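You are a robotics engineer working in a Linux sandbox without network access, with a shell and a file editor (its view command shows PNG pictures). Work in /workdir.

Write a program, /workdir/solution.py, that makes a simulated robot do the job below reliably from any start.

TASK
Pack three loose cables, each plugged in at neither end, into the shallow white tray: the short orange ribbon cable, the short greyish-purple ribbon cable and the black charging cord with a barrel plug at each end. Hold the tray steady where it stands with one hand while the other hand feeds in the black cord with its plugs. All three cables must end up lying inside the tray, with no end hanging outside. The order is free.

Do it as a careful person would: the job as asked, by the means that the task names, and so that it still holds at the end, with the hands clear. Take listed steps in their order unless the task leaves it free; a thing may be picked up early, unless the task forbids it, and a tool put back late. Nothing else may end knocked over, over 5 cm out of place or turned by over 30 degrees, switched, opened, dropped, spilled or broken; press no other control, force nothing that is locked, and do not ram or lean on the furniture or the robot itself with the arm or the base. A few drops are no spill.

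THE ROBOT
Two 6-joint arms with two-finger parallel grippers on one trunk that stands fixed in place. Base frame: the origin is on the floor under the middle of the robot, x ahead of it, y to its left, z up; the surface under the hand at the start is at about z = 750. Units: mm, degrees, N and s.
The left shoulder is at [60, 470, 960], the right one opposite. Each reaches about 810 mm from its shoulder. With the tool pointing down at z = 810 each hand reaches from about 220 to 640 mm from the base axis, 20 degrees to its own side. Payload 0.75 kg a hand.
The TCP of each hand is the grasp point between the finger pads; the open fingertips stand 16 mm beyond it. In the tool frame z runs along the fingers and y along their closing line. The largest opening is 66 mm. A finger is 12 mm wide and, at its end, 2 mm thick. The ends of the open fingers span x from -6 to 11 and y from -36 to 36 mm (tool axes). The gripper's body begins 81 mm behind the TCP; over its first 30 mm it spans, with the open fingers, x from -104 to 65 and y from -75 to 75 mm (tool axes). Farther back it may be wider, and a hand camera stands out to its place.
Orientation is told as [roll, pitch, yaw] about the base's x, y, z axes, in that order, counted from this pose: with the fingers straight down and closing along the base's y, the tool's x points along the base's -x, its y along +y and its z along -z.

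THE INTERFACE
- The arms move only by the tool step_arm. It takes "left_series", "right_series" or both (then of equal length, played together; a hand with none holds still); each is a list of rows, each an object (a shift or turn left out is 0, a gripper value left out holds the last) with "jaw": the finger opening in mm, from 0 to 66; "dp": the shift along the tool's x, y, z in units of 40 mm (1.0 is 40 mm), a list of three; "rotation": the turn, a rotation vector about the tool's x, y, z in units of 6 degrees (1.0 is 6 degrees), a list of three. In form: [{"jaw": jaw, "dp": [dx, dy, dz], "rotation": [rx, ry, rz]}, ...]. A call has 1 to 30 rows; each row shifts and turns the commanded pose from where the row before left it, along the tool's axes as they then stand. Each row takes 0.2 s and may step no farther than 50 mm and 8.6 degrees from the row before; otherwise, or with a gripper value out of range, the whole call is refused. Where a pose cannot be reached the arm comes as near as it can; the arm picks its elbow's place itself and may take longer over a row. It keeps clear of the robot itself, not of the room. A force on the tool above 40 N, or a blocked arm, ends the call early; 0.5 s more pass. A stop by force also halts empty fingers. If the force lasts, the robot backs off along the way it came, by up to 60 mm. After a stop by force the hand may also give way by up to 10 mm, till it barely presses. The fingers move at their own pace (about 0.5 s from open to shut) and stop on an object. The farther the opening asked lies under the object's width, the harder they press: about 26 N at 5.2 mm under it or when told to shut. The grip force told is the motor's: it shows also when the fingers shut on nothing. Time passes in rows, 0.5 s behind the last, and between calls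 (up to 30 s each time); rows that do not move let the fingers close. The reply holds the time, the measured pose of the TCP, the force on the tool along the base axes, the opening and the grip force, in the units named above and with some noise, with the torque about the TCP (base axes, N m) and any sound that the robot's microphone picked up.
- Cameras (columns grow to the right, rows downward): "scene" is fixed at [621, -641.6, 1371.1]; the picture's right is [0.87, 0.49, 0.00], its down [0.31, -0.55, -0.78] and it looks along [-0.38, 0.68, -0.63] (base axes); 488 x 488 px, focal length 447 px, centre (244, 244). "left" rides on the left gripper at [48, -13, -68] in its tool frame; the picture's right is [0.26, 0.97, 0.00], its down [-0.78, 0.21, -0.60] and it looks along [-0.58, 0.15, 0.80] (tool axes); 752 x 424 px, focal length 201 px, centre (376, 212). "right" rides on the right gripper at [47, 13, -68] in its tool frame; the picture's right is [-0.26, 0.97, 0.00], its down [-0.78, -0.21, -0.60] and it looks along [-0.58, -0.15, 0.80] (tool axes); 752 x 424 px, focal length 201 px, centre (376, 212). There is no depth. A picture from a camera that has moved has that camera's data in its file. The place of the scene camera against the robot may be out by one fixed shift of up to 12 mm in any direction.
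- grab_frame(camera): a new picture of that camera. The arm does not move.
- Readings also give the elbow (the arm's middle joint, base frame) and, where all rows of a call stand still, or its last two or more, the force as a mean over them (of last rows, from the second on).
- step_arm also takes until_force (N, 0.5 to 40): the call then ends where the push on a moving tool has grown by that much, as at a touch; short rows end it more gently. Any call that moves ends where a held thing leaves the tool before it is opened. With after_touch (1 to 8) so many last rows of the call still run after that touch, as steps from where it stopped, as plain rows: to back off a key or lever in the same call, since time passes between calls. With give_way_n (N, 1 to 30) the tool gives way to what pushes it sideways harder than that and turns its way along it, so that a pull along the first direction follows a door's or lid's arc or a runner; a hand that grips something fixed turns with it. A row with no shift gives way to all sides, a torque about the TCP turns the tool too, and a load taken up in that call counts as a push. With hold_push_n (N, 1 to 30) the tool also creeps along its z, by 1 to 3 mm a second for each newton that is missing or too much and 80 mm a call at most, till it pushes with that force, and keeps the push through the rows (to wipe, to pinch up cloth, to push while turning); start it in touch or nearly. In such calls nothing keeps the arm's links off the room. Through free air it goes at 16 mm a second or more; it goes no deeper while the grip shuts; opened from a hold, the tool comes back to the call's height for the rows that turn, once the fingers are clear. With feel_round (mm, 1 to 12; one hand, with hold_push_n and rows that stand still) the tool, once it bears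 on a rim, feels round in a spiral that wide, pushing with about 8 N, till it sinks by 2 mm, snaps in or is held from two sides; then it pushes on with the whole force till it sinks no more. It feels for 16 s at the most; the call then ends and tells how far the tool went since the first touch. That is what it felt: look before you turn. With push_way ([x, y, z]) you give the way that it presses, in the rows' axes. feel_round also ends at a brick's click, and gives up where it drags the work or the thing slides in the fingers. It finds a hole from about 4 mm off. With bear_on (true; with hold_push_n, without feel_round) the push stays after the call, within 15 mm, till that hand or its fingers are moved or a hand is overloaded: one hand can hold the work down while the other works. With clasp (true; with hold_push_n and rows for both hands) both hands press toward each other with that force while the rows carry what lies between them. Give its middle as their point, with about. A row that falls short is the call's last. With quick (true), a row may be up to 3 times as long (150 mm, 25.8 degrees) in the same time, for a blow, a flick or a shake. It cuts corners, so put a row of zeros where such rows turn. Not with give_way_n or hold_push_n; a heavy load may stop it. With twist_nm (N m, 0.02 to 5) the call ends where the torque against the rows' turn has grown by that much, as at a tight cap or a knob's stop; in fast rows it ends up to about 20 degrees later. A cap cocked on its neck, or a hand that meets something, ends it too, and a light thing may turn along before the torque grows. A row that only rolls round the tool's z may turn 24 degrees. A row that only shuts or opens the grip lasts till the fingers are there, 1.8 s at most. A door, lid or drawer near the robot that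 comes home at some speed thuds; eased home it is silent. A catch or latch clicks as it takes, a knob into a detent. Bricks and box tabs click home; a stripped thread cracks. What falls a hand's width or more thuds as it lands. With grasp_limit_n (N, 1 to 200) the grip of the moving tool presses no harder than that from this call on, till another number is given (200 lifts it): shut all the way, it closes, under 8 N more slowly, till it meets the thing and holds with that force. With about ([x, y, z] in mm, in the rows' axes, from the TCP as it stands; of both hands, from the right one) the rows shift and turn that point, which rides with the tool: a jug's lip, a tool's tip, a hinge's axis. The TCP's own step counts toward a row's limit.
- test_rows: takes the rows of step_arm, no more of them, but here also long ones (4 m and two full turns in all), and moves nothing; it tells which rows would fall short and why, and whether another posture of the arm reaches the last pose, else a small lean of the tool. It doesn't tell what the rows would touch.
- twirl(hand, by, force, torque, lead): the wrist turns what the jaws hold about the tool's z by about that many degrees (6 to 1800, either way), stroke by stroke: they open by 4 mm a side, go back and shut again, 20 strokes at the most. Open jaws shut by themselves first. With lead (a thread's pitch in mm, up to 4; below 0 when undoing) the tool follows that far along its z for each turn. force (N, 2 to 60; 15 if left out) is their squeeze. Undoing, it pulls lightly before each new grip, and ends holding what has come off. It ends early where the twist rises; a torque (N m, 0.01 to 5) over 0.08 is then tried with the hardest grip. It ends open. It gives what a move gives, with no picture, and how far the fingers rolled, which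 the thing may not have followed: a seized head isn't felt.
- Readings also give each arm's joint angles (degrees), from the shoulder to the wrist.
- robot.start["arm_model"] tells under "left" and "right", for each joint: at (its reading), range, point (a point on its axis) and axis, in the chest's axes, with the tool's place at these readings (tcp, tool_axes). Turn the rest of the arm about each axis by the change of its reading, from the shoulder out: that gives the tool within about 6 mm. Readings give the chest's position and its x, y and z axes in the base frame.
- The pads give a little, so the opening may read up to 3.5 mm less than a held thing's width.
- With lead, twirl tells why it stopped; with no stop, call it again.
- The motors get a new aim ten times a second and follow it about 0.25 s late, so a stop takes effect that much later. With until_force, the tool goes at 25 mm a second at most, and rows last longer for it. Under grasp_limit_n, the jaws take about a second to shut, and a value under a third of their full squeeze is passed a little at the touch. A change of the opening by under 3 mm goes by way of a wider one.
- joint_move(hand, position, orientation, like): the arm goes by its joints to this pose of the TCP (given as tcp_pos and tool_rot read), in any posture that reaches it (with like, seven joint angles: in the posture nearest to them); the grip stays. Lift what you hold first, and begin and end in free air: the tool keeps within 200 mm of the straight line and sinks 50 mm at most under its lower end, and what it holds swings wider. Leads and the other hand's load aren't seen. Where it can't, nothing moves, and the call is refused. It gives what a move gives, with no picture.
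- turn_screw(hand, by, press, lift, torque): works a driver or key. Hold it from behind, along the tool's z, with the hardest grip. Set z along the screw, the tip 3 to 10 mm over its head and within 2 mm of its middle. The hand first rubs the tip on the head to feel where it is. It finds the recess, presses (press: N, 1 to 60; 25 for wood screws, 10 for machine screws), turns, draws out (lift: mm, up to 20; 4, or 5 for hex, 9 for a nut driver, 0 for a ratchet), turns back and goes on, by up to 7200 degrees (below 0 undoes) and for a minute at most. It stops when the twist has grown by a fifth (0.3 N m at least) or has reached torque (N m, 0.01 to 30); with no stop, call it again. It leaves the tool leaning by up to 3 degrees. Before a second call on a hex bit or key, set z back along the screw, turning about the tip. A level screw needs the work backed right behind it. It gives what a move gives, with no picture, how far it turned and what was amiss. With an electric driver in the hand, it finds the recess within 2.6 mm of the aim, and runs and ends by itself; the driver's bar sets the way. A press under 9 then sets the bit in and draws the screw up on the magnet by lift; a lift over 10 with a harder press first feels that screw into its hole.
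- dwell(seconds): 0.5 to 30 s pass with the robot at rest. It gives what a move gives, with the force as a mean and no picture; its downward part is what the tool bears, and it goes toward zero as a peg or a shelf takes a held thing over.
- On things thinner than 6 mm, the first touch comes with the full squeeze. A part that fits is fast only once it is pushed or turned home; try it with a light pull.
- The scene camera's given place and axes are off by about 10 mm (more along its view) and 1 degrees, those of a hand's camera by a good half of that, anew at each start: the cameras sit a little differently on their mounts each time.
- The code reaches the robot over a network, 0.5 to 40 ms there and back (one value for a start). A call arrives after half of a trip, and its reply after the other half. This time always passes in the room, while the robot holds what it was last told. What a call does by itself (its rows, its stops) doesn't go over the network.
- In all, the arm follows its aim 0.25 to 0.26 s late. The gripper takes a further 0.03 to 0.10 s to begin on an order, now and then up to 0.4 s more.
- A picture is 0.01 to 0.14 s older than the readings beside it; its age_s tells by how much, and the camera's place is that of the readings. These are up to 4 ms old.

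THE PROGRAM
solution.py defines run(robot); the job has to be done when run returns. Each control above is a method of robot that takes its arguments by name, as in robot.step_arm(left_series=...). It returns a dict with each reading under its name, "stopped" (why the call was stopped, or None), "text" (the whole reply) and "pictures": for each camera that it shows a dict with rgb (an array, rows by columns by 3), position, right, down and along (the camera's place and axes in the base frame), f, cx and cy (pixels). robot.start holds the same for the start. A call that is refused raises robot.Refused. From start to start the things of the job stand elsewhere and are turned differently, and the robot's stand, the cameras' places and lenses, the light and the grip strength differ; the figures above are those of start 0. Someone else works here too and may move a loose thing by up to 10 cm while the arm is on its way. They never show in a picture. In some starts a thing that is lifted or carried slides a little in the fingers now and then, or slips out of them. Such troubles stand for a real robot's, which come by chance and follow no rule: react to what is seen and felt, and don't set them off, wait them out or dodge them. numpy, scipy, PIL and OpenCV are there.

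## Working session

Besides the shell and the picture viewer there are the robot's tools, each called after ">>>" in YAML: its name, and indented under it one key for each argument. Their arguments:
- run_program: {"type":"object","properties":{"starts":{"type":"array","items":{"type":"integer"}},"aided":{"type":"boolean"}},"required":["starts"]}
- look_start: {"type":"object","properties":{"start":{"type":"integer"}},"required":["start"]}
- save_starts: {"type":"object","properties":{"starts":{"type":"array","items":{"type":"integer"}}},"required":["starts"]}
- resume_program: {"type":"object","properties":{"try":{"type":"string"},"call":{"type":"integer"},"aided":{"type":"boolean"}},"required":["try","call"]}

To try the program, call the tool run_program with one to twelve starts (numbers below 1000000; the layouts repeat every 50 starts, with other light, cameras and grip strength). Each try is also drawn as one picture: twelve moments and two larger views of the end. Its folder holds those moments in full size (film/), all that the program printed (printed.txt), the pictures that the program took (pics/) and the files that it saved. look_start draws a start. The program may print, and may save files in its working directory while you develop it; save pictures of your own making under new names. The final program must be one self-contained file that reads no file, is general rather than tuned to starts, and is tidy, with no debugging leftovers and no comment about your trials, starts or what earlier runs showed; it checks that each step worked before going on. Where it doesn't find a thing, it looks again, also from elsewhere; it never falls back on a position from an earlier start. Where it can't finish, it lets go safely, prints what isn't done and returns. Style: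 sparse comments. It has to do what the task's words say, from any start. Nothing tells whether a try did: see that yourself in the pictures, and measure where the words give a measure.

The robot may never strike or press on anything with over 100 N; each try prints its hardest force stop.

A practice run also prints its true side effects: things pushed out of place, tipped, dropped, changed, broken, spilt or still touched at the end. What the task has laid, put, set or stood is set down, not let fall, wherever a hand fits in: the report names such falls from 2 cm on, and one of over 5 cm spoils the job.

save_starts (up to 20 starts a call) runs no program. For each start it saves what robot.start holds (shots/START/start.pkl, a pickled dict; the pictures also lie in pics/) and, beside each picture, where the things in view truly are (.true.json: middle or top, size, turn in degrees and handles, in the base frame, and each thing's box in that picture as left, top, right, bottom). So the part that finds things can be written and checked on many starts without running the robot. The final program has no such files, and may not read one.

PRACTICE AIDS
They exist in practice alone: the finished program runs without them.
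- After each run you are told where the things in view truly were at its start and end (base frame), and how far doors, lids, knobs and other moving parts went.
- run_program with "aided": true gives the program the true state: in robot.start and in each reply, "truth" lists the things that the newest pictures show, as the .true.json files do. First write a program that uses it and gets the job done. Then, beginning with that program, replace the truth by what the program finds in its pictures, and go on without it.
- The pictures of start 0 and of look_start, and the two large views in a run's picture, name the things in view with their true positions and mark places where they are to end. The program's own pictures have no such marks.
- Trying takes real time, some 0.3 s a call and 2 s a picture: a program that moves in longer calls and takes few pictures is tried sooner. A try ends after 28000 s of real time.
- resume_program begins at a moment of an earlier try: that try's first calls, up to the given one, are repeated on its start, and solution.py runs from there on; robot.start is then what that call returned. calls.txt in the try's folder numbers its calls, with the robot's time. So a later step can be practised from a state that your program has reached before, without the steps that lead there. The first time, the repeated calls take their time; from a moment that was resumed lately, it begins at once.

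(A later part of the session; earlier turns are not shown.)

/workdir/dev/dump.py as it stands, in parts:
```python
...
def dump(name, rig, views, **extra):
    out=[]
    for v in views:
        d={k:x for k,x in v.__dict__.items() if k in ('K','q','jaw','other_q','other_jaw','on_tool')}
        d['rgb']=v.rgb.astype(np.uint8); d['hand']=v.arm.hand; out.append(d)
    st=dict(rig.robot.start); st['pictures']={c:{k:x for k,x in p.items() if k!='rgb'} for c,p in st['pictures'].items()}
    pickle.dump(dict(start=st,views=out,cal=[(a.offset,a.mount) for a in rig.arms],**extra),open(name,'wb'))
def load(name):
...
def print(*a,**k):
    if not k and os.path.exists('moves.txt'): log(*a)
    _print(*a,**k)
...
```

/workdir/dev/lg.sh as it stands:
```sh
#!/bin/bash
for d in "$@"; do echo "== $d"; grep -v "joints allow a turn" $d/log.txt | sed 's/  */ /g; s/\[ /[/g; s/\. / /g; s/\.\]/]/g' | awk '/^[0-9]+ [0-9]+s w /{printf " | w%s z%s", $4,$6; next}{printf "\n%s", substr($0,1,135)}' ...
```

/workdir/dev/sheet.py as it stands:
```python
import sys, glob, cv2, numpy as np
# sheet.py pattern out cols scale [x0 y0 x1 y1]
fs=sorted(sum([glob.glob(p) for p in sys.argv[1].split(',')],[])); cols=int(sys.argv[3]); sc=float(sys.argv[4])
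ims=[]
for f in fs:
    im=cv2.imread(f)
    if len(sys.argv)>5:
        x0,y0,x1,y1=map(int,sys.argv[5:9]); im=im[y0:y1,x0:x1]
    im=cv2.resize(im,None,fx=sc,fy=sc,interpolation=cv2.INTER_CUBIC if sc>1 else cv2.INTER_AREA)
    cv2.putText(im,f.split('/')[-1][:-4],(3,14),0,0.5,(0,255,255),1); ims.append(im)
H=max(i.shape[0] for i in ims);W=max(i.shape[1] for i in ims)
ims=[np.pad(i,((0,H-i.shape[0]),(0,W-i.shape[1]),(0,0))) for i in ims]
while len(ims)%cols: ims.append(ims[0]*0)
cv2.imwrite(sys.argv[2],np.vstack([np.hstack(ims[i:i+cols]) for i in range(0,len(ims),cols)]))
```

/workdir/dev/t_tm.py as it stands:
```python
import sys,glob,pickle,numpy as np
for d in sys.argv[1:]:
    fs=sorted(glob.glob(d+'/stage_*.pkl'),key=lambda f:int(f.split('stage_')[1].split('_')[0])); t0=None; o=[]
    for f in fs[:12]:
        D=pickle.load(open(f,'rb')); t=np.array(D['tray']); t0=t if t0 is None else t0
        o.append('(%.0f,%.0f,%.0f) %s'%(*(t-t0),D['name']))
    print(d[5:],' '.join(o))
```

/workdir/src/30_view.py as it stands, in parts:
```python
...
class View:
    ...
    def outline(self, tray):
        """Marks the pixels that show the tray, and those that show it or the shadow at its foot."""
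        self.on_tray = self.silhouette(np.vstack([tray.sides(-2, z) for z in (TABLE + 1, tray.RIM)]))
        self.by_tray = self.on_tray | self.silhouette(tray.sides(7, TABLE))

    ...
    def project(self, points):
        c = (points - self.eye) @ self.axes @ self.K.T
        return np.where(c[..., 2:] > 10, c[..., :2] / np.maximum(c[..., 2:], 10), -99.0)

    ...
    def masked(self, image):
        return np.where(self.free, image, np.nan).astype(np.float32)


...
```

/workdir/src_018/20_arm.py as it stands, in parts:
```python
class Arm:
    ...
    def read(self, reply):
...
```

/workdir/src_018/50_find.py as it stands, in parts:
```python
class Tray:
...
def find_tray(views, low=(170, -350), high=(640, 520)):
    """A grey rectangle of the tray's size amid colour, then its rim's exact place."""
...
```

```bash
cd /workdir && N=70 dev/lg.sh runs/020_start2[0-5]; python3 dev/t_tm.py runs/020_start2*
```

```text
== runs/020_start20

25 37s m00 NOT WHOLE orange None
35 94s m01 NOT WHOLE orange 48
42 113s m02 NOT WHOLE orange 48
48 131s m03 NOT WHOLE orange None
58 165s m04 NOT WHOLE orange 84
65 184s m05 NOT WHOLE orange None
73 209s m06 NOT WHOLE orange None
83 242s m07 NOT WHOLE orange None
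92 272s m08 NOT WHOLE orange None
92 272s The cables are not all packed: the orange ribbon is not in sight
== runs/020_start21

26 69s stow purple l cost 0.0 [384.5 385.3 750 ] [332.1 197.3] yaw 83 +0 [0 0] [0 0] | w0.0 z-0.5
48 117s stow orange l cost 1.5 [345 -33.6 750.1] [262.6 236.9] yaw 197 -30 [-14 0] [0 0] | w0.0 z3.2
73 174s fetch black r cost 0.3 [389.6 -116 750 ] [400 0] yaw 264 +1 [0 -7] [0 -7] | w5.4 z1.2
101 228s fetch black l cost 0.5 [400.2 3.8 750 ] [418 333.8] yaw 258 +12 [0 7] [0 7] | w5.2 z0.4
126 272s m03 NOT WHOLE black 428
143 324s hold [266.1 163.8 770.6] w 2.0 lean 55
143 324s fetch black l cost 0.1 [411.5 329.4 750 ] [300 729.7] yaw 74 +16 [0 0] [0 0] | w5.2 z0.0
170 381s wind_in black l cost 13.6 [369.5 326.6 750 ] [294.3 246 ] yaw -91 +272 [0 7] [0 21] | w5.5 z0.5
182 431s TEXT left hand out of reach, approached as far as the arm can: row 2 (row 2: joint 6 at its end (1 is at the shoulder); short 
183 432s TEXT left hand out of reach, approached as far as the arm can: row 3 (row 3: joint 6 at its end (1 is at the shoulder); short 
205 487s m06 black 0..62/108 e225 tray [299.2 227.8] 112
205 487s wind_in black l cost 4.3 [288.7 526.4 750 ] [288.3 205.1] yaw 262 +252 [0 0] [0 21] | w5.8 z-0.6
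234 560s m07 black 44..89/118 e41 tray [299.2 227.7] 112
234 560s tuck_in black l cost 1.6 [222.2 318.7 750 ] [286.7 248.4] yaw 25 -170 [21 7] [0 0] | w1.7 z-0.1
263 630s m08 black 60..86/87 e10 tray [299 227.5] 112
263 630s tuck_in black l cost 0.3 [263.6 243 778.3] [263.7 243 ] yaw 25 +0 [7 7] [7 7] | w1.8 z-1.1
289 686s m09 black 60..71/116 e4 tray [299.3 227.8] 112
289 686s tuck_in black l cost 0.2 [260.6 240.6 772.6] [260.8 240.6] yaw -149 +0 [7 7] [7 7] | w1.6 z-1.6
317 748s m10 no stray tray [299.3 227.7] 112
335 800s m11 no stray tray [298.1 225.1] 112
335 800s All three cables lie in the tray.
== runs/020_start22

26 69s stow purple l cost 0.0 [425.1 325.4 750 ] [270 156] yaw 333 +0 [0 0] [0 0] | w1.3 z0.4
48 116s stow orange l cost 3.5 [375.5 -64.2 750 ] [318.3 103.1] yaw -123 +60 [7 21] [0 0] | w0.0 z1.7
58 147s Setback: stopped in row 4 (left hand): the held thing left the tool; the commanded pose is now the measured one
79 207s stow orange l cost 3.6 [384.7 -55.8 750 ] [315.9 121 ] yaw 54 +30 [7 21] [0 7] | w0.8 z2.0
104 268s fetch black r cost 0.4 [436 -88 750] [400 0] yaw 90 +22 [0 -7] [0 -7] | w5.2 z1.8
131 332s fetch black l cost 0.9 [404 -1.9 750 ] [431.3 232.9] yaw 98 -8 [0 14] [0 7] | w4.8 z1.1
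158 382s m04 NOT WHOLE black 432
171 436s hold [357.1 86.5 764.9] w 2.4 lean 35
171 436s fetch black l cost 0.0 [431.4 232.9 750 ] [360 641.9] yaw 80 +10 [0 0] [0 0] | w5.2 z0.4
199 486s m06 NOT WHOLE black 432
206 515s wind_in black l cost 35.4 [394.6 247.8 750 ] [290.6 157.3] yaw -128 +325 [7 7] [-7 28] | w5.4 z0.7
220 565s TEXT left hand out of reach, approached as far as the arm can: row 3 (row 3: joint 6 at its end (1 is at the shoulder); short 
221 566s TEXT left hand out of reach, approached as far as the arm can: row 2 (row 2: joint 6 at its end (1 is at the shoulder); short 
245 630s m08 black 0..62/91 e242 tray [297.3 139.5] 160
245 630s wind_in black l cost 2.9 [341 426 750] [275.5 126.4] yaw 260 +221 [0 0] [0 21] | w5.5 z0.2
273 700s m09 black 0..33/76 e21 tray [296.8 139.8] 159
273 700s tuck_in black l cost 6.5 [221.1 201.9 759.6] [268.8 161.2] yaw -112 +0 [7 -7] [7 14] | w1.2 z-1.7
299 755s m10 black 24..71/95 e19 tray [297.1 139.5] 160
299 755s tuck_in black l cost 4.9 [347.3 194.4 751.6] [327.8 142.1] yaw 110 +0 [-7 35] [-7 35] | w2.1 z0.3
326 826s m11 black 0..14/22 e10 tray [297.3 139.5] 160
326 826s tuck_in black l cost 2.8 [314.1 139.6 778.6] [314.1 139.6] yaw 49 +0 [21 28] [21 28] | w2.1 z-0.7
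351 878s m12 black 71..79/93 e3 tray [297.3 139.4] 160
351 878s tuck_in black l cost 2.1 [317.8 147.3 772.6] [317.8 147.3] yaw 45 +0 [21 21] [21 21] | w1.6 z-2.9
377 931s m13 no stray tray [297.2 139.4] 159
395 976s m14 no stray tray [297.2 139.3] 159
395 976s All three cables lie in the tray.
== runs/020_start23

26 69s stow purple l cost 0.0 [367.6 453 750 ] [390.5 298 ] yaw 17 +0 [0 0] [0 0] | w0.0 z0.1
47 114s stow orange l cost 0.0 [325.6 42.5 750 ] [317.5 258.4] yaw 57 -30 [0 0] [0 0] | w1.2 z0.9
69 164s fetch black l cost 7.6 [435 34.3 750 ] [235.5 376.9] yaw 250 +20 [0 7] [14 0] | w4.9 z1.6
95 222s m02 NOT WHOLE black 440
113 276s hold [337.4 195.6 775.6] w 0.0 lean 59
113 276s fetch black l cost 4.8 [235.5 376.4 750 ] [300 774.5] yaw 280 -10 [14 0] [0 7] | w5.7 z2.5
139 321s wind_in black l cost 7.7 [258.6 382.9 750 ] [363 287.1] yaw 34 -248 [7 7] [-14 0] | w5.4 z-0.3
174 419s m05 black 0..57/116 e179 tray [353.3 273.6] 46
174 419s wind_in black l cost 0.9 [334.7 525.8 750 ] [367 255.7] yaw 120 -263 [0 0] [14 14] | w5.7 z-0.9
203 495s m06 black 29..58/109 e16 tray [353.3 272.8] 45
203 495s tuck_in black l cost 3.5 [351.5 367.7 750 ] [340.2 306.6] yaw 39 +0 [7 21] [7 7]
205 514s Setback: something has been moved
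219 537s m07 black 17..58/107 e16 tray [353.8 272.6] 45
219 537s tuck_in black l cost 5.2 [396.9 354 750 ] [367.8 310.1] yaw -45 +0 [14 14] [0 0] | w2.3 z2.2
246 597s m08 no stray tray [353.7 272.3] 45
263 643s m09 black 46..67/68 e14 tray [350.8 264.7] 46
272 671s hold [357.4 194.6 767.2] w 2.1 lean 55
272 671s tuck_in black l cost 0.7 [355.5 278.3 781.9] [355.5 278.3] yaw -28 +0 [-7 7] [-7 7] | w1.0 z0.5
297 712s m10 black 51..65/87 e7 tray [350.2 266 ] 46
297 712s tuck_in black l cost 0.9 [350.4 277.1 777 ] [350.4 277.1] yaw -29 +0 [-7 7] [-7 7] | w0.9 z-0.7
323 770s m11 no stray tray [350.6 266.2] 46
341 821s m12 no stray tray [347.6 265.2] 45
341 821s All three cables lie in the tray.
== runs/020_start24

26 69s stow purple l cost 0.0 [435.2 434.7 750 ] [355.8 203.2] yaw 73 +0 [0 0] [0 0] | w0.3 z0.4
50 120s stow orange l cost 0.0 [382.7 47.1 750 ] [263 191.7] yaw -137 +0 [0 0] [0 0] | w0.5 z-0.5
72 180s fetch black r cost 0.4 [432.7 -126.5 750 ] [400 0] yaw -52 +157 [0 0] [0 -7] | w5.1 z0.7
99 242s fetch black l cost 0.7 [400.9 -1.6 750 ] [438.3 296.9] yaw 104 -14 [0 14] [0 7] | w5.4 z-0.1
131 319s hold [262.3 127.2 768 ] w 1.9 lean 50
131 319s fetch black l cost 0.0 [448.4 276.7 750 ] [360 697.8] yaw 110 -20 [0 0] [0 0] | w5.5 z-0.1
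155 368s wind_in black l cost 17.7 [392.8 312.5 750 ] [303.5 214 ] yaw -108 +286 [0 0] [0 28] | w4.9 z-0.7
193 480s m05 black 0..66/109 e184 tray [303.2 195.3] 38
193 480s wind_in black l cost 4.3 [325.1 452.3 750 ] [288.8 173.7] yaw 272 +234 [0 0] [0 21] | w5.4 z-0.7
221 555s m06 black 22..42/89 e21 tray [302.8 195 ] 38
221 555s tuck_in black l cost 9.2 [220.6 149.4 764.5] [266.8 185.7] yaw 120 +0 [7 7] [0 7]
221 555s Setback: no clear way for the left hand
235 596s m07 black 73..91/106 e20 tray [302.6 194.9] 38
235 596s tuck_in black l cost 9.0 [219.1 153.1 764.5] [264.8 188.5] yaw 116 +0 [7 7] [0 7]
235 596s Setback: no clear way for the left hand
249 634s m08 black 64..83/98 e20 tray [302.6 194.9] 38
249 634s tuck_in black l cost 9.2 [218 155.2 764.5] [264.3 188.6] yaw 113 +0 [7 7] [0 7]
249 634s Setback: no clear way for the left hand
263 675s m09 black 23..42/113 e20 tray [302.5 195.1] 38
281 726s m10 black 0..9/64 e18 tray [302.9 194.7] 38
292 756s hold [336.9 171.7 771.9] w 0.0 lean 55
292 756s Setback: there is no way to take hold of the black cord
306 784s m11 black 68..86/99 e18 tray [303 198.4] 38
306 784s tuck_in black l cost 7.3 [223 154.2 764.5] [265.9 188.2] yaw 123 +0 [7 7] [0 7] | w1.3 z-1.7
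333 850s m12 no stray tray [304 199.2] 39
350 897s m13 no stray tray [302.6 192.5] 38
350 897s All three cables lie in the tray.
== runs/020_start25

26 69s stow purple l cost 0.0 [488.5 382.3 750 ] [387.7 198 ] yaw 80 +0 [0 0] [0 0] | w0.6 z-2.6
49 120s untangle orange l cost 2.3 [436.8 -4.6 750 ] [436.8 -4.6] yaw -137 +0 [-7 7] [-7 7] | w0.6 z-0.8
59 143s untangle black r cost 0.0 [424 -210 751.5] [370 -552.2] yaw 264 +177 [0 0] [0 0] | w5.4 z-2.3
98 251s stow orange l cost 2.5 [423.7 -22.6 750 ] [310.4 160.2] yaw 70 -60 [0 21] [0 0] | w0.0 z0.5
121 306s m03 NOT WHOLE orange None
129 334s hand_over orange r cost 0.7 [422.5 -37.1 750 ] [340 10] yaw -56 +0 [0 -7] [0 -7] | w0.8 z-0.8
150 381s stow orange l cost 0.0 [336.8 36.5 750 ] [323.6 134 ] yaw -100 +30 [0 0] [0 0] | w0.3 z-1.4
173 446s fetch black r cost 0.4 [432.4 -224.4 750 ] [400 0] yaw 42 +56 [0 0] [0 -7] | w5.1 z-0.8
201 508s fetch black l cost 1.7 [397.4 -3.9 750 ] [473.7 285.5] yaw 90 +0 [0 14] [0 7] | w5.3 z0.5
235 591s hold [370.6 110.6 766.8] w 1.8 lean 35
235 591s fetch black l cost 0.0 [471.3 281.6 750 ] [360 680.4] yaw 77 +13 [0 0] [0 0] | w5.3 z-1.4
260 648s wind_in black l cost 7.9 [406.9 346 750 ] [325.7 177 ] yaw 86 +0 [0 7] [0 21] | w5.4 z-2.2
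296 741s m10 black 0..72/87 e192 tray [344.7 178.1] 61
296 741s wind_in black l cost 8.0 [353.4 446 750 ] [333.9 154.5] yaw 254 +262 [0 0] [-7 28] | w5.6 z-1.0
331 837s m11 black 20..73/97 e86 tray [344.9 177.8] 61
331 837s tuck_in black l cost 3.7 [248.2 233.9 750 ] [375.5 179.8] yaw -45 +170 [7 0] [-7 14] | w2.0 z0.6
358 909s m12 black 68..87/88 e10 tray [345.6 177.9] 61
358 909s tuck_in black l cost 0.3 [398.3 215.8 779.9] [386.4 204.7] yaw 117 +0 [0 0] [0 7] | w1.9 z-1.0
384 960s m13 no stray tray [345.8 177.7] 62
402 1010s m14 black 93..100/105 e0 tray [345.1 176.8] 61
411 1036s hold [370.9 112.9 765.3] w 1.9 lean 35
411 1036s tuck_in black l cost 0.7 [387.1 213.9 770.5] [382.5 205.4] yaw 127 +0 [-7 7] [-7 14] | w2.0 z-2.5
439 1082s m15 no stray tray [346.2 180 ] 61
458 1135s m16 no stray tray [346 178.9] 61
458 1135s All three cables lie in the tray.
020_start20 
020_start21 (0,0,0) stow (-0,-1,-0) stow (0,-0,-0) fetch (0,-0,-0) fetch (0,-0,-0) hold (0,-0,-0) fetch (0,-0,-0) feed (5,3,-1) feed (5,3,-1) feed (5,3,-0) feed (5,3,-1) feed
020_start22 (0,0,0) stow (-0,-0,0) stow (-1,-0,-0) stow (-0,-0,-0) fetch (-0,-0,-0) fetch (-0,-0,-0) hold (-0,-0,-0) fetch (-0,-0,-0) feed (0,2,0) feed (-0,3,0) feed (0,2,0) feed (0,2,0) feed
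020_start23 (0,0,0) stow (0,0,-0) stow (-0,0,-1) fetch (-0,0,-1) hold (-0,0,-1) fetch (-0,0,-1) feed (2,4,0) feed (2,3,0) feed (3,3,-0) feed (-0,-5,0) hold (-0,-5,0) feed (-1,-3,0) feed
020_start24 (0,0,0) stow (-0,-0,0) stow (-0,0,-0) fetch (-0,0,-0) fetch (-0,0,-0) hold (-0,0,-0) fetch (-0,0,-0) feed (0,3,0) feed (-0,2,0) feed (-1,2,0) feed (-1,2,0) feed (-0,2,0) hold
020_start25 (0,0,0) stow (-0,1,-0) untangle (-0,1,-0) stow (0,1,-0) stow (-0,1,0) fetch (-0,1,0) fetch (-0,1,0) hold (-0,1,0) fetch (-0,1,0) feed (-2,3,1) feed (-2,3,1) feed (-2,3,1) feed
```

```bash
cd /workdir && python3 dev/sheet.py 'runs/020_start20/m*.png' v/s.png 4 1.0; ls runs/020_start20
```

```text
calls.txt
film
film.png
log.txt
m00.png
m01.png
m02.png
m03.png
m04.png
m05.png
m06.png
m07.png
m08.png
moves.txt
pics
printed.txt
solution.py
v01.pkl
v02.pkl
v03.pkl
v04.pkl
v05.pkl
v06.pkl
v07.pkl
v08.pkl
```

View /workdir/v/s.png

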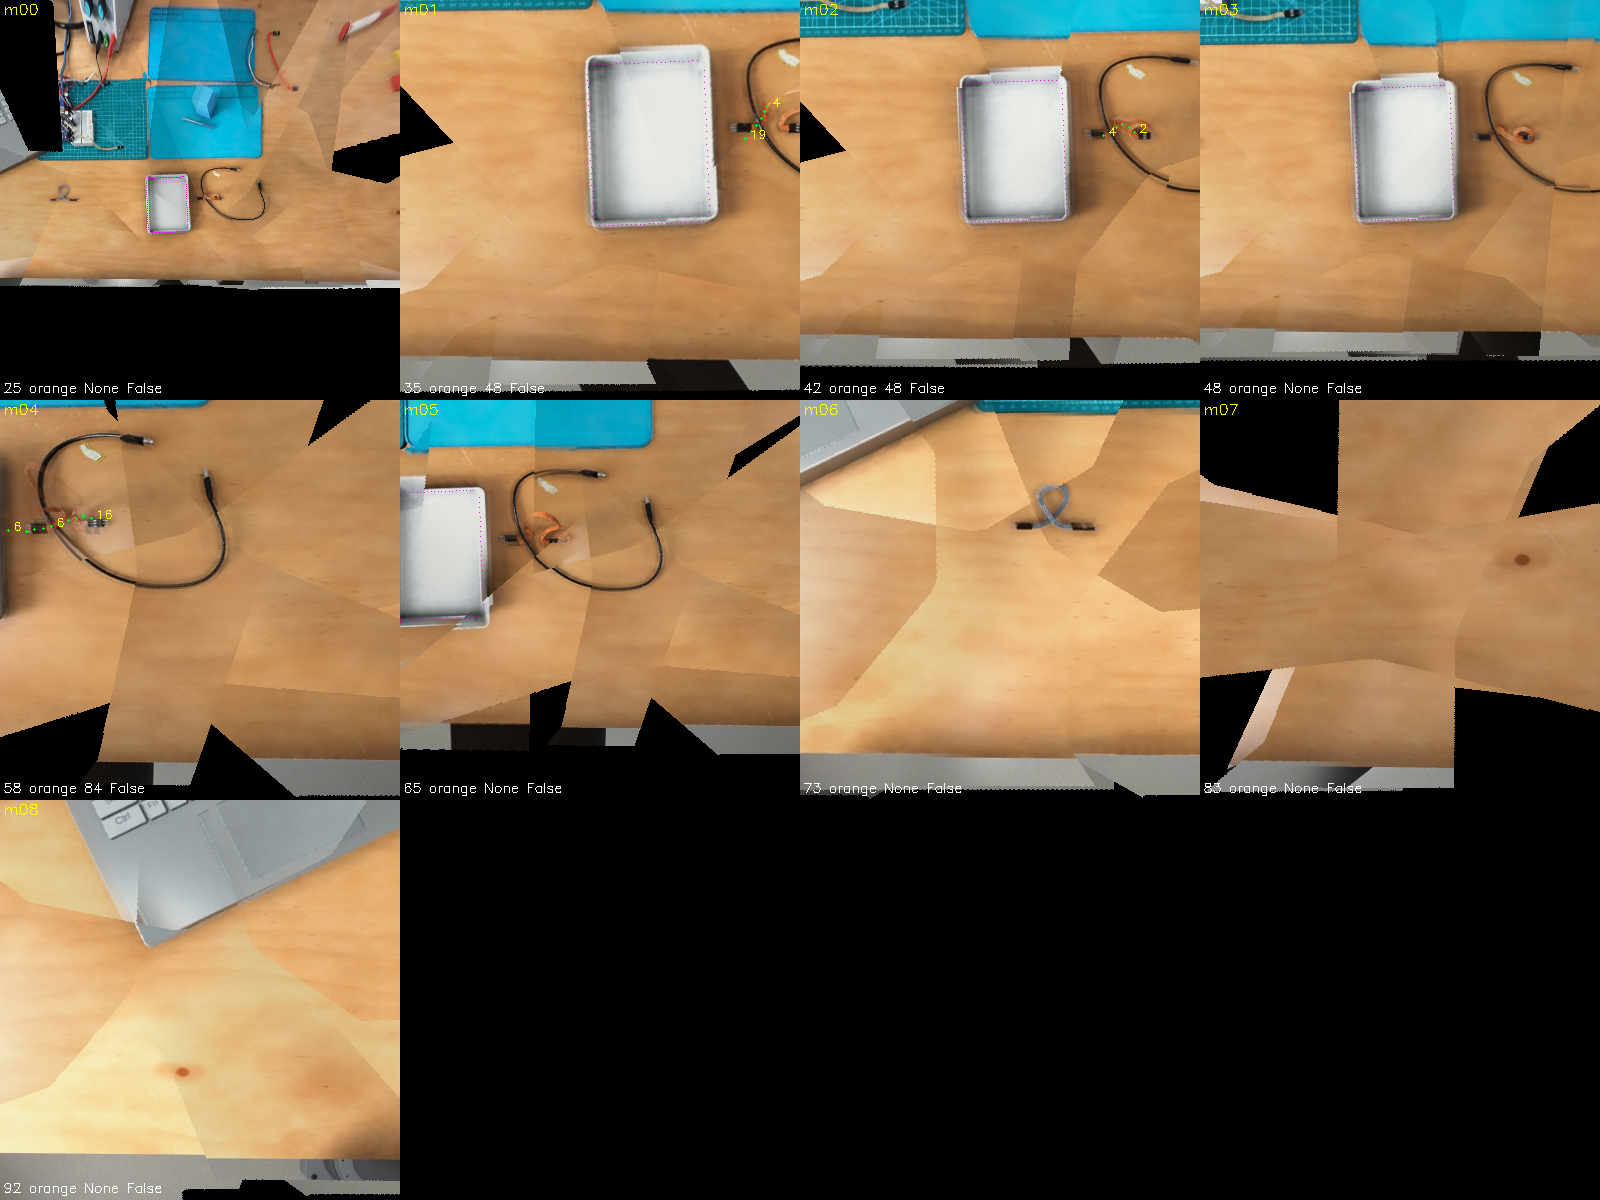

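```bash
cd /workdir && cat > dev/t_rw.py <<'E'
import sys,glob
exec(''.join(open(f).read() for f in sorted(glob.glob('/workdir/src/*.py')))+open('/workdir/dev/dump.py').read())
c0=np.array(eval(sys.argv[1]),float); rad=float(sys.argv[2]); kind={'o':orangeness,'p':purpleness,'d':darkness}[sys.argv[3]]
A=[];B=[]
for f in sys.argv[4:]:
    rig,V,D=load(f); tray=Tray(*D['tray']) if 'tray' in D else find_tray(V)
    for v in V:
        c=v.project(c0)
        if not (0<c[0]<752 and 0<c[1]<424) or len(A)>=12: continue
        v.outline(tray); d=v.masked(kind(v)); r=rad*201/((c0-v.eye)@v.axes[:,2])
        M=np.array([[130/r,0,130-c[0]*130/r],[0,130/r,130-c[1]*130/r]])
        A.append(cv2.warpAffine(v.rgb[...,::-1].astype(np.uint8),M,(260,260),flags=cv2.INTER_CUBIC))
        B.append(np.dstack([cv2.warpAffine(np.nan_to_num(d*255,nan=60).astype(np.uint8),M,(260,260))]*3))
for X in (A,B): X+=[X[0]*0]*(-len(X)%6)
cv2.imwrite('v/s.png',np.vstack([np.hstack(X[i:i+6]) for i in range(0,len(A),6) for X in (A,B)]))
E
python3 dev/t_rw.py 413,-8,765 50 o runs/020_start20/v02.pkl runs/020_start20/v04.pkl; python3 - <<'E'
import json,glob
for n in range(30):
    for f in sorted(glob.glob(f'/workdir/shots/{n}/pics/*scene*.true.json'))[:1]:
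        T=json.load(open(f)); T=T if isinstance(T,list) else T.get('things',T)
        print(n,[(t.get('middle'),t.get('size')) for t in T if t['name'] in('rainbow jumper ribbon','purple jumper ribbon')])
E
```

```text
0 [(None, None), (None, None)]
1 [(None, None), (None, None)]
2 [(None, None), (None, None)]
3 [(None, None), (None, None)]
4 [(None, None), (None, None)]
5 [(None, None), (None, None)]
6 [(None, None), (None, None)]
7 [(None, None), (None, None)]
8 [(None, None), (None, None)]
9 [(None, None), (None, None)]
10 [(None, None), (None, None)]
11 [(None, None), (None, None)]
12 [(None, None), (None, None)]
13 [(None, None), (None, None)]
14 [(None, None), (None, None)]
15 [(None, None), (None, None)]
16 [(None, None), (None, None)]
17 [(None, None), (None, None)]
18 [(None, None), (None, None)]
19 [(None, None), (None, None)]
20 [(None, None), (None, None)]
21 [(None, None), (None, None)]
22 [(None, None), (None, None)]
23 [(None, None), (None, None)]
24 [(None, None), (None, None)]
25 [(None, None), (None, None)]
26 [(None, None), (None, None)]
27 [(None, None), (None, None)]
28 [(None, None), (None, None)]
29 [(None, None), (None, None)]
```

View /workdir/v/s.png

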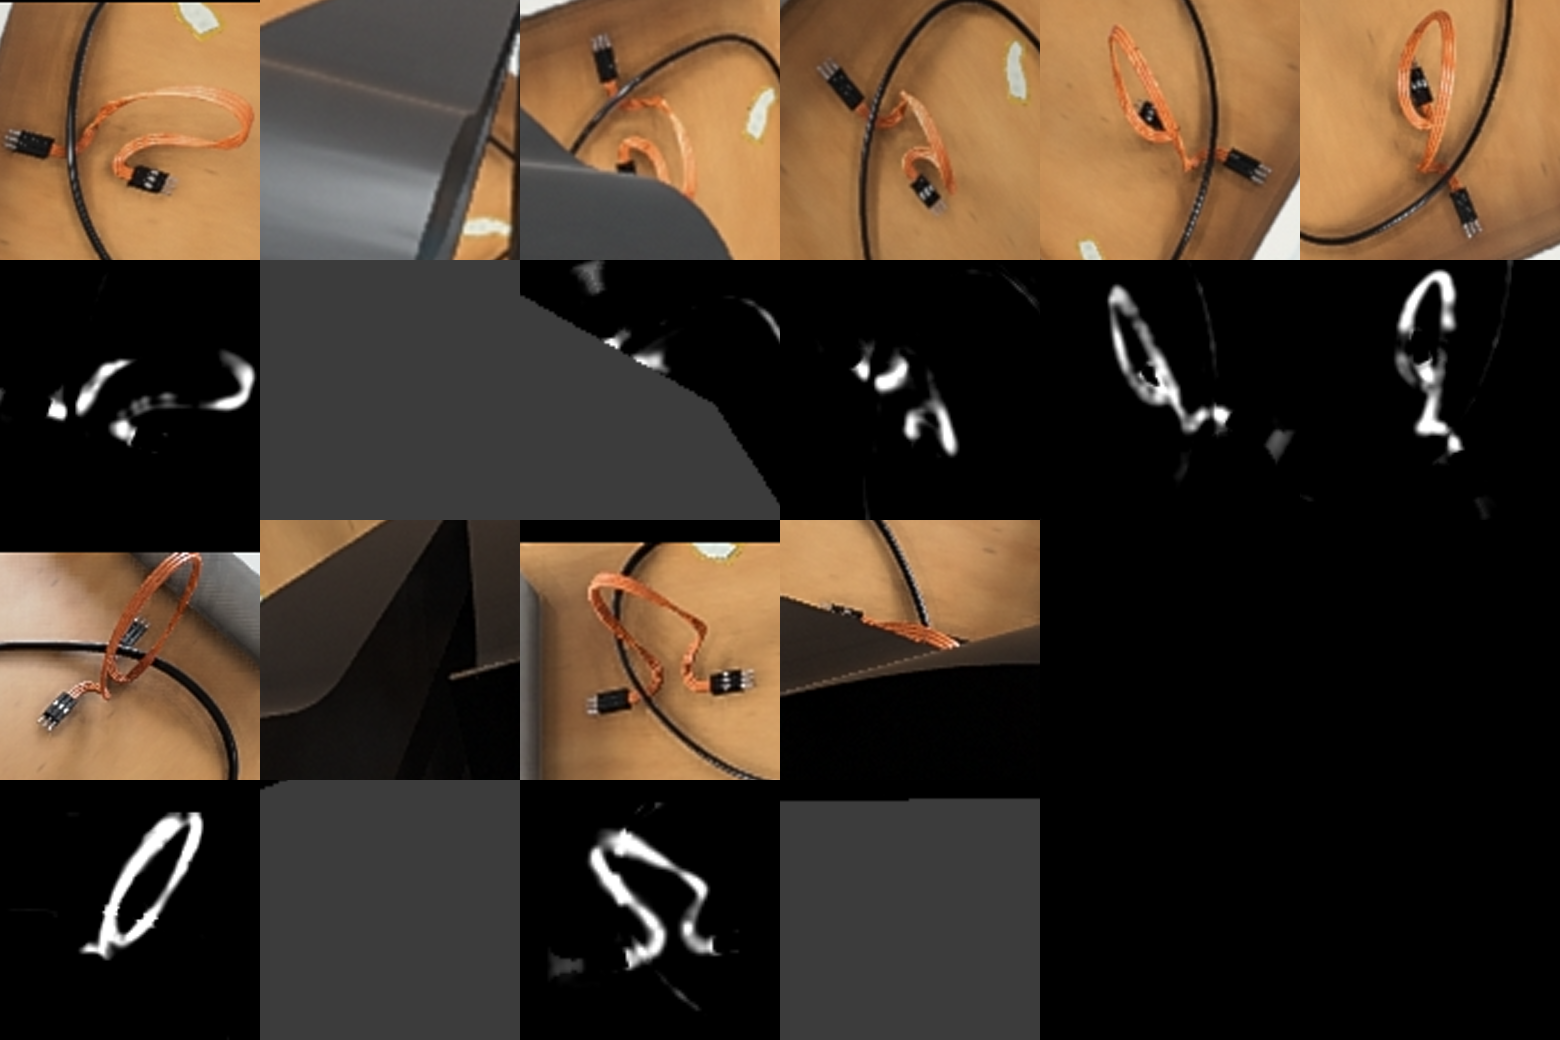

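```bash
cd /workdir && python3 - <<'E'
import json,glob
for n in range(30):
    S={}
    for f in sorted(glob.glob(f'/workdir/shots/{n}/pics/*.true.json')):
        T=json.load(open(f)); T=T if isinstance(T,list) else T.get('things',T)
        for t in T:
            if t['name'] in('rainbow jumper ribbon','purple jumper ribbon','spare power lead'): S[t['name'][:6]]={k:v for k,v in t.items() if k not in('name',) and 'box' not in k}
    print(n,[(k,list(v.values())) for k,v in sorted(S.items())])
E
```

```text
0 [('purple', [[369.0, 387.0, 754.0], [[387.0, 376.0, 752.0], [388.0, 395.0, 754.0], [353.0, 406.0, 754.0], [353.0, 371.0, 754.0]], 758.0]), ('rainbo', [[347.0, -19.0, 753.0], [[369.0, -19.0, 754.0], [360.0, 16.0, 751.0], [323.0, -32.0, 752.0], [338.0, -43.0, 752.0]], 759.0]), ('spare ', [[437.0, -263.0, 753.0], [[522.0, -240.0, 752.0], [453.0, -186.0, 753.0], [345.0, -304.0, 755.0], [386.0, -344.0, 753.0]], 760.0])]
1 [('purple', [[369.0, 437.0, 754.0], [[387.0, 426.0, 752.0], [388.0, 445.0, 754.0], [352.0, 456.0, 754.0], [352.0, 421.0, 754.0]], 758.0]), ('rainbo', [[346.0, 34.0, 756.0], [[369.0, 33.0, 757.0], [360.0, 66.0, 751.0], [320.0, 23.0, 754.0], [329.0, 14.0, 759.0]], 761.0]), ('spare ', [[311.0, -4.0, 756.0], [[423.0, 24.0, 755.0], [385.0, 52.0, 767.0], [218.0, -70.0, 756.0], [256.0, -114.0, 752.0]], 767.0])]
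2 [('purple', [[469.0, 387.0, 754.0], [[487.0, 376.0, 752.0], [488.0, 395.0, 754.0], [452.0, 406.0, 754.0], [452.0, 371.0, 754.0]], 758.0]), ('rainbo', [[446.0, -16.0, 756.0], [[469.0, -17.0, 757.0], [460.0, 16.0, 751.0], [420.0, -27.0, 754.0], [429.0, -36.0, 758.0]], 760.0]), ('spare ', [[451.0, -179.0, 753.0], [[576.0, -142.0, 753.0], [495.0, -103.0, 752.0], [394.0, -237.0, 752.0], [430.0, -324.0, 753.0]], 759.0])]
3 [('purple', [[469.0, 387.0, 754.0], [[487.0, 376.0, 752.0], [488.0, 395.0, 754.0], [452.0, 406.0, 754.0], [452.0, 371.0, 754.0]], 758.0]), ('rainbo', [[443.0, -11.0, 757.0], [[467.0, -16.0, 760.0], [460.0, 16.0, 751.0], [416.0, -9.0, 754.0], [423.0, -26.0, 762.0]], 764.0]), ('spare ', [[399.0, -146.0, 753.0], [[490.0, -146.0, 752.0], [480.0, -59.0, 753.0], [307.0, -149.0, 753.0], [301.0, -226.0, 753.0]], 760.0])]
4 [('purple', [[419.0, 337.0, 754.0], [[437.0, 326.0, 752.0], [438.0, 345.0, 754.0], [402.0, 356.0, 754.0], [403.0, 321.0, 754.0]], 758.0]), ('rainbo', [[402.0, -38.0, 756.0], [[420.0, -45.0, 757.0], [395.0, -15.0, 762.0], [379.0, -24.0, 756.0], [410.0, -69.0, 751.0]], 763.0]), ('spare ', [[372.0, -156.0, 753.0], [[494.0, -221.0, 753.0], [446.0, -129.0, 752.0], [301.0, -142.0, 752.0], [262.0, -246.0, 753.0]], 759.0])]
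5 [('purple', [[369.0, 387.0, 754.0], [[387.0, 376.0, 752.0], [388.0, 395.0, 754.0], [352.0, 406.0, 754.0], [352.0, 371.0, 754.0]], 758.0]), ('rainbo', [[362.0, -15.0, 763.0], [[380.0, -32.0, 768.0], [360.0, 16.0, 751.0], [347.0, 7.0, 755.0], [362.0, -34.0, 761.0]], 777.0]), ('spare ', [[371.0, -123.0, 753.0], [[433.0, 6.0, 753.0], [416.0, 6.0, 753.0], [294.0, -167.0, 756.0], [368.0, -214.0, 752.0]], 761.0])]
6 [('purple', [[369.0, 337.0, 754.0], [[387.0, 326.0, 752.0], [388.0, 345.0, 754.0], [352.0, 356.0, 754.0], [353.0, 321.0, 754.0]], 758.0]), ('rainbo', [[346.0, -66.0, 756.0], [[369.0, -67.0, 757.0], [360.0, -34.0, 751.0], [320.0, -77.0, 754.0], [329.0, -86.0, 758.0]], 760.0]), ('spare ', [[314.0, -146.0, 753.0], [[425.0, -154.0, 752.0], [441.0, -103.0, 753.0], [224.0, -128.0, 752.0], [248.0, -208.0, 753.0]], 760.0])]
7 [('purple', [[369.0, 337.0, 754.0], [[387.0, 326.0, 752.0], [388.0, 345.0, 754.0], [352.0, 356.0, 754.0], [353.0, 321.0, 754.0]], 758.0]), ('rainbo', [[380.0, -50.0, 760.0], [[405.0, -57.0, 763.0], [402.0, -44.0, 776.0], [360.0, -35.0, 752.0], [361.0, -69.0, 752.0]], 776.0]), ('spare ', [[363.0, -102.0, 753.0], [[386.0, -194.0, 755.0], [379.0, -24.0, 752.0], [322.0, -32.0, 753.0], [346.0, -200.0, 759.0]], 759.0])]
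8 [('purple', [[419.0, 337.0, 754.0], [[437.0, 326.0, 752.0], [438.0, 345.0, 754.0], [402.0, 356.0, 754.0], [402.0, 321.0, 754.0]], 758.0]), ('rainbo', [[396.0, -66.0, 756.0], [[419.0, -67.0, 757.0], [410.0, -34.0, 751.0], [370.0, -77.0, 754.0], [379.0, -86.0, 758.0]], 760.0]), ('spare ', [[300.0, -165.0, 753.0], [[425.0, -212.0, 753.0], [334.0, -120.0, 752.0], [231.0, -141.0, 752.0], [246.0, -219.0, 757.0]], 758.0])]
9 [('purple', [[369.0, 337.0, 754.0], [[387.0, 326.0, 752.0], [388.0, 345.0, 754.0], [352.0, 356.0, 754.0], [353.0, 321.0, 754.0]], 758.0]), ('rainbo', [[383.0, -65.0, 756.0], [[408.0, -85.0, 762.0], [362.0, -35.0, 754.0], [362.0, -48.0, 756.0], [404.0, -87.0, 756.0]], 768.0]), ('spare ', [[320.0, -295.0, 753.0], [[396.0, -204.0, 753.0], [295.0, -220.0, 752.0], [297.0, -360.0, 752.0], [365.0, -396.0, 757.0]], 759.0])]
10 [('purple', [[419.0, 387.0, 754.0], [[437.0, 376.0, 752.0], [438.0, 395.0, 754.0], [402.0, 406.0, 754.0], [403.0, 371.0, 754.0]], 758.0]), ('rainbo', [[396.0, -16.0, 756.0], [[419.0, -17.0, 757.0], [410.0, 16.0, 751.0], [370.0, -27.0, 754.0], [379.0, -36.0, 758.0]], 760.0]), ('spare ', [[524.0, -277.0, 753.0], [[581.0, -242.0, 752.0], [500.0, -169.0, 753.0], [401.0, -314.0, 753.0], [518.0, -344.0, 752.0]], 760.0])]
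11 [('purple', [[419.0, 337.0, 754.0], [[437.0, 326.0, 752.0], [438.0, 345.0, 754.0], [402.0, 356.0, 754.0], [403.0, 321.0, 754.0]], 758.0]), ('rainbo', [[399.0, -68.0, 755.0], [[420.0, -66.0, 757.0], [409.0, -34.0, 751.0], [378.0, -85.0, 754.0], [394.0, -94.0, 759.0]], 761.0]), ('spare ', [[482.0, -290.0, 753.0], [[555.0, -296.0, 752.0], [563.0, -223.0, 752.0], [341.0, -255.0, 753.0], [435.0, -328.0, 752.0]], 759.0])]
12 [('purple', [[369.0, 387.0, 754.0], [[387.0, 376.0, 752.0], [388.0, 395.0, 754.0], [352.0, 406.0, 754.0], [353.0, 371.0, 754.0]], 758.0]), ('rainbo', [[359.0, -9.0, 767.0], [[372.0, 4.0, 753.0], [361.0, 16.0, 752.0], [344.0, -20.0, 787.0], [360.0, -30.0, 768.0]], 789.0]), ('spare ', [[464.0, -345.0, 753.0], [[521.0, -326.0, 752.0], [426.0, -227.0, 753.0], [360.0, -370.0, 753.0], [467.0, -416.0, 752.0]], 759.0])]
13 [('purple', [[419.0, 387.0, 754.0], [[437.0, 376.0, 752.0], [438.0, 395.0, 754.0], [402.0, 406.0, 754.0], [403.0, 371.0, 754.0]], 758.0]), ('rainbo', [[395.0, -8.0, 757.0], [[415.0, -22.0, 761.0], [410.0, 16.0, 751.0], [374.0, 5.0, 751.0], [377.0, -19.0, 760.0]], 763.0]), ('spare ', [[412.0, -132.0, 753.0], [[487.0, -58.0, 752.0], [416.0, -43.0, 752.0], [394.0, -252.0, 758.0], [425.0, -282.0, 753.0]], 759.0])]
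14 [('purple', [[419.0, 337.0, 754.0], [[437.0, 326.0, 752.0], [438.0, 345.0, 754.0], [402.0, 356.0, 754.0], [403.0, 321.0, 754.0]], 758.0]), ('rainbo', [[396.0, -66.0, 756.0], [[419.0, -67.0, 757.0], [410.0, -34.0, 751.0], [370.0, -77.0, 754.0], [379.0, -86.0, 758.0]], 760.0]), ('spare ', [[418.0, -204.0, 753.0], [[512.0, -121.0, 752.0], [502.0, -79.0, 753.0], [309.0, -218.0, 761.0], [352.0, -268.0, 752.0]], 761.0])]
15 [('purple', [[369.0, 387.0, 754.0], [[387.0, 376.0, 752.0], [388.0, 395.0, 754.0], [352.0, 406.0, 754.0], [352.0, 371.0, 754.0]], 758.0]), ('rainbo', [[350.0, -4.0, 754.0], [[373.0, -7.0, 756.0], [329.0, 8.0, 752.0], [322.0, -3.0, 751.0], [360.0, -23.0, 752.0]], 760.0]), ('spare ', [[293.0, -60.0, 753.0], [[411.0, -17.0, 753.0], [310.0, 10.0, 752.0], [233.0, -86.0, 752.0], [295.0, -201.0, 753.0]], 759.0])]
16 [('purple', [[369.0, 387.0, 754.0], [[387.0, 376.0, 752.0], [388.0, 395.0, 754.0], [352.0, 406.0, 754.0], [353.0, 371.0, 754.0]], 758.0]), ('rainbo', [[351.0, -20.0, 753.0], [[360.0, 16.0, 751.0], [360.0, 16.0, 751.0], [332.0, -38.0, 751.0], [355.0, -45.0, 754.0]], 756.0]), ('spare ', [[303.0, -89.0, 753.0], [[379.0, 9.0, 753.0], [331.0, 16.0, 754.0], [290.0, -218.0, 757.0], [322.0, -246.0, 753.0]], 759.0])]
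17 [('purple', [[419.0, 387.0, 754.0], [[437.0, 376.0, 752.0], [438.0, 395.0, 754.0], [402.0, 406.0, 754.0], [403.0, 371.0, 754.0]], 758.0]), ('rainbo', [[393.0, -10.0, 753.0], [[418.0, -20.0, 752.0], [410.0, 16.0, 751.0], [369.0, 1.0, 752.0], [373.0, -23.0, 752.0]], 759.0]), ('spare ', [[345.0, -147.0, 753.0], [[425.0, -25.0, 753.0], [399.0, -6.0, 756.0], [281.0, -277.0, 758.0], [301.0, -288.0, 752.0]], 758.0])]
18 [('purple', [[369.0, 437.0, 754.0], [[387.0, 426.0, 752.0], [388.0, 445.0, 754.0], [352.0, 456.0, 754.0], [353.0, 421.0, 754.0]], 758.0]), ('rainbo', [[350.0, 31.0, 756.0], [[360.0, 66.0, 751.0], [360.0, 66.0, 751.0], [331.0, 13.0, 754.0], [346.0, 4.0, 761.0]], 762.0]), ('spare ', [[413.0, -52.0, 754.0], [[477.0, -37.0, 754.0], [426.0, 37.0, 752.0], [291.0, -89.0, 753.0], [383.0, -116.0, 752.0]], 759.0])]
19 [('purple', [[419.0, 437.0, 754.0], [[437.0, 426.0, 752.0], [438.0, 445.0, 754.0], [402.0, 456.0, 754.0], [402.0, 421.0, 754.0]], 758.0]), ('rainbo', [[396.0, 34.0, 756.0], [[419.0, 33.0, 757.0], [410.0, 66.0, 751.0], [371.0, 30.0, 752.0], [379.0, 14.0, 758.0]], 761.0]), ('spare ', [[325.0, -39.0, 753.0], [[466.0, -24.0, 753.0], [429.0, 8.0, 752.0], [259.0, -44.0, 752.0], [263.0, -176.0, 753.0]], 760.0])]
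20 [('purple', [[419.0, 387.0, 754.0], [[437.0, 376.0, 752.0], [438.0, 395.0, 754.0], [402.0, 406.0, 754.0], [402.0, 371.0, 754.0]], 758.0]), ('rainbo', [[413.0, -8.0, 770.0], [[422.0, 6.0, 759.0], [410.0, 16.0, 752.0], [406.0, -26.0, 784.0], [416.0, -26.0, 767.0]], 797.0]), ('spare ', [[411.0, -55.0, 753.0], [[489.0, -9.0, 752.0], [432.0, 18.0, 756.0], [355.0, -117.0, 752.0], [401.0, -147.0, 759.0]], 759.0])]
21 [('purple', [[369.0, 387.0, 754.0], [[387.0, 376.0, 752.0], [388.0, 395.0, 754.0], [352.0, 406.0, 754.0], [353.0, 371.0, 754.0]], 758.0]), ('rainbo', [[346.0, -16.0, 756.0], [[369.0, -17.0, 757.0], [360.0, 16.0, 751.0], [320.0, -27.0, 754.0], [329.0, -36.0, 758.0]], 760.0])]
22 [('purple', [[419.0, 337.0, 754.0], [[437.0, 326.0, 752.0], [438.0, 345.0, 754.0], [402.0, 356.0, 754.0], [403.0, 321.0, 754.0]], 758.0]), ('rainbo', [[396.0, -66.0, 756.0], [[419.0, -67.0, 757.0], [410.0, -34.0, 751.0], [370.0, -77.0, 754.0], [379.0, -86.0, 758.0]], 760.0]), ('spare ', [[388.0, -243.0, 753.0], [[454.0, -182.0, 752.0], [435.0, -96.0, 753.0], [265.0, -266.0, 753.0], [336.0, -316.0, 752.0]], 760.0])]
23 [('purple', [[369.0, 437.0, 754.0], [[387.0, 426.0, 752.0], [388.0, 445.0, 754.0], [352.0, 456.0, 754.0], [352.0, 421.0, 754.0]], 758.0]), ('rainbo', [[346.0, 34.0, 756.0], [[369.0, 33.0, 757.0], [360.0, 66.0, 751.0], [320.0, 23.0, 754.0], [329.0, 14.0, 758.0]], 760.0]), ('spare ', [[330.0, -108.0, 753.0], [[433.0, 20.0, 753.0], [433.0, 20.0, 753.0], [229.0, -123.0, 761.0], [265.0, -178.0, 752.0]], 761.0])]
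24 [('purple', [[419.0, 437.0, 754.0], [[437.0, 426.0, 752.0], [438.0, 445.0, 754.0], [402.0, 456.0, 754.0], [402.0, 421.0, 754.0]], 758.0]), ('rainbo', [[396.0, 34.0, 756.0], [[419.0, 33.0, 757.0], [410.0, 66.0, 751.0], [370.0, 23.0, 754.0], [379.0, 14.0, 758.0]], 760.0]), ('spare ', [[341.0, -124.0, 753.0], [[424.0, -124.0, 753.0], [342.0, -47.0, 752.0], [283.0, -125.0, 752.0], [387.0, -234.0, 753.0]], 759.0])]
25 [('purple', [[469.0, 387.0, 754.0], [[487.0, 376.0, 752.0], [488.0, 395.0, 754.0], [452.0, 406.0, 754.0], [452.0, 371.0, 754.0]], 758.0]), ('rainbo', [[447.0, -18.0, 754.0], [[469.0, -17.0, 757.0], [460.0, 16.0, 751.0], [424.0, -32.0, 753.0], [432.0, -42.0, 755.0]], 759.0]), ('spare ', [[414.0, -145.0, 752.0], [[491.0, 3.0, 753.0], [483.0, 0.0, 753.0], [365.0, -227.0, 752.0], [415.0, -257.0, 754.0]], 759.0])]
26 [('purple', [[369.0, 387.0, 754.0], [[387.0, 376.0, 752.0], [388.0, 395.0, 754.0], [352.0, 406.0, 754.0], [353.0, 371.0, 754.0]], 758.0]), ('rainbo', [[346.0, -16.0, 756.0], [[369.0, -17.0, 757.0], [360.0, 16.0, 751.0], [320.0, -27.0, 754.0], [329.0, -36.0, 758.0]], 760.0]), ('spare ', [[404.0, -178.0, 754.0], [[463.0, -101.0, 755.0], [419.0, -79.0, 755.0], [361.0, -336.0, 753.0], [361.0, -336.0, 753.0]], 759.0])]
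27 [('purple', [[419.0, 437.0, 754.0], [[437.0, 426.0, 752.0], [438.0, 445.0, 754.0], [402.0, 456.0, 754.0], [403.0, 421.0, 754.0]], 758.0]), ('rainbo', [[396.0, 34.0, 756.0], [[419.0, 33.0, 757.0], [410.0, 66.0, 751.0], [370.0, 23.0, 754.0], [379.0, 14.0, 758.0]], 760.0]), ('spare ', [[447.0, -222.0, 753.0], [[528.0, -212.0, 752.0], [524.0, -147.0, 752.0], [296.0, -226.0, 753.0], [296.0, -226.0, 753.0]], 759.0])]
28 [('purple', [[369.0, 437.0, 754.0], [[387.0, 426.0, 752.0], [388.0, 445.0, 754.0], [352.0, 456.0, 754.0], [353.0, 421.0, 754.0]], 758.0]), ('rainbo', [[348.0, 33.0, 755.0], [[369.0, 33.0, 757.0], [360.0, 66.0, 751.0], [323.0, 19.0, 753.0], [332.0, 10.0, 757.0]], 760.0]), ('spare ', [[314.0, -63.0, 753.0], [[411.0, -93.0, 753.0], [332.0, 1.0, 752.0], [252.0, -52.0, 752.0], [310.0, -168.0, 753.0]], 759.0])]
29 [('purple', [[419.0, 437.0, 754.0], [[437.0, 426.0, 752.0], [438.0, 445.0, 754.0], [402.0, 456.0, 754.0], [403.0, 421.0, 754.0]], 758.0]), ('rainbo', [[395.0, 55.0, 754.0], [[410.0, 66.0, 752.0], [372.0, 71.0, 754.0], [368.0, 58.0, 754.0], [410.0, 31.0, 752.0]], 760.0]), ('spare ', [[310.0, 23.0, 753.0], [[445.0, 44.0, 753.0], [317.0, 85.0, 752.0], [244.0, 20.0, 752.0], [286.0, -70.0, 760.0]], 760.0])]
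```

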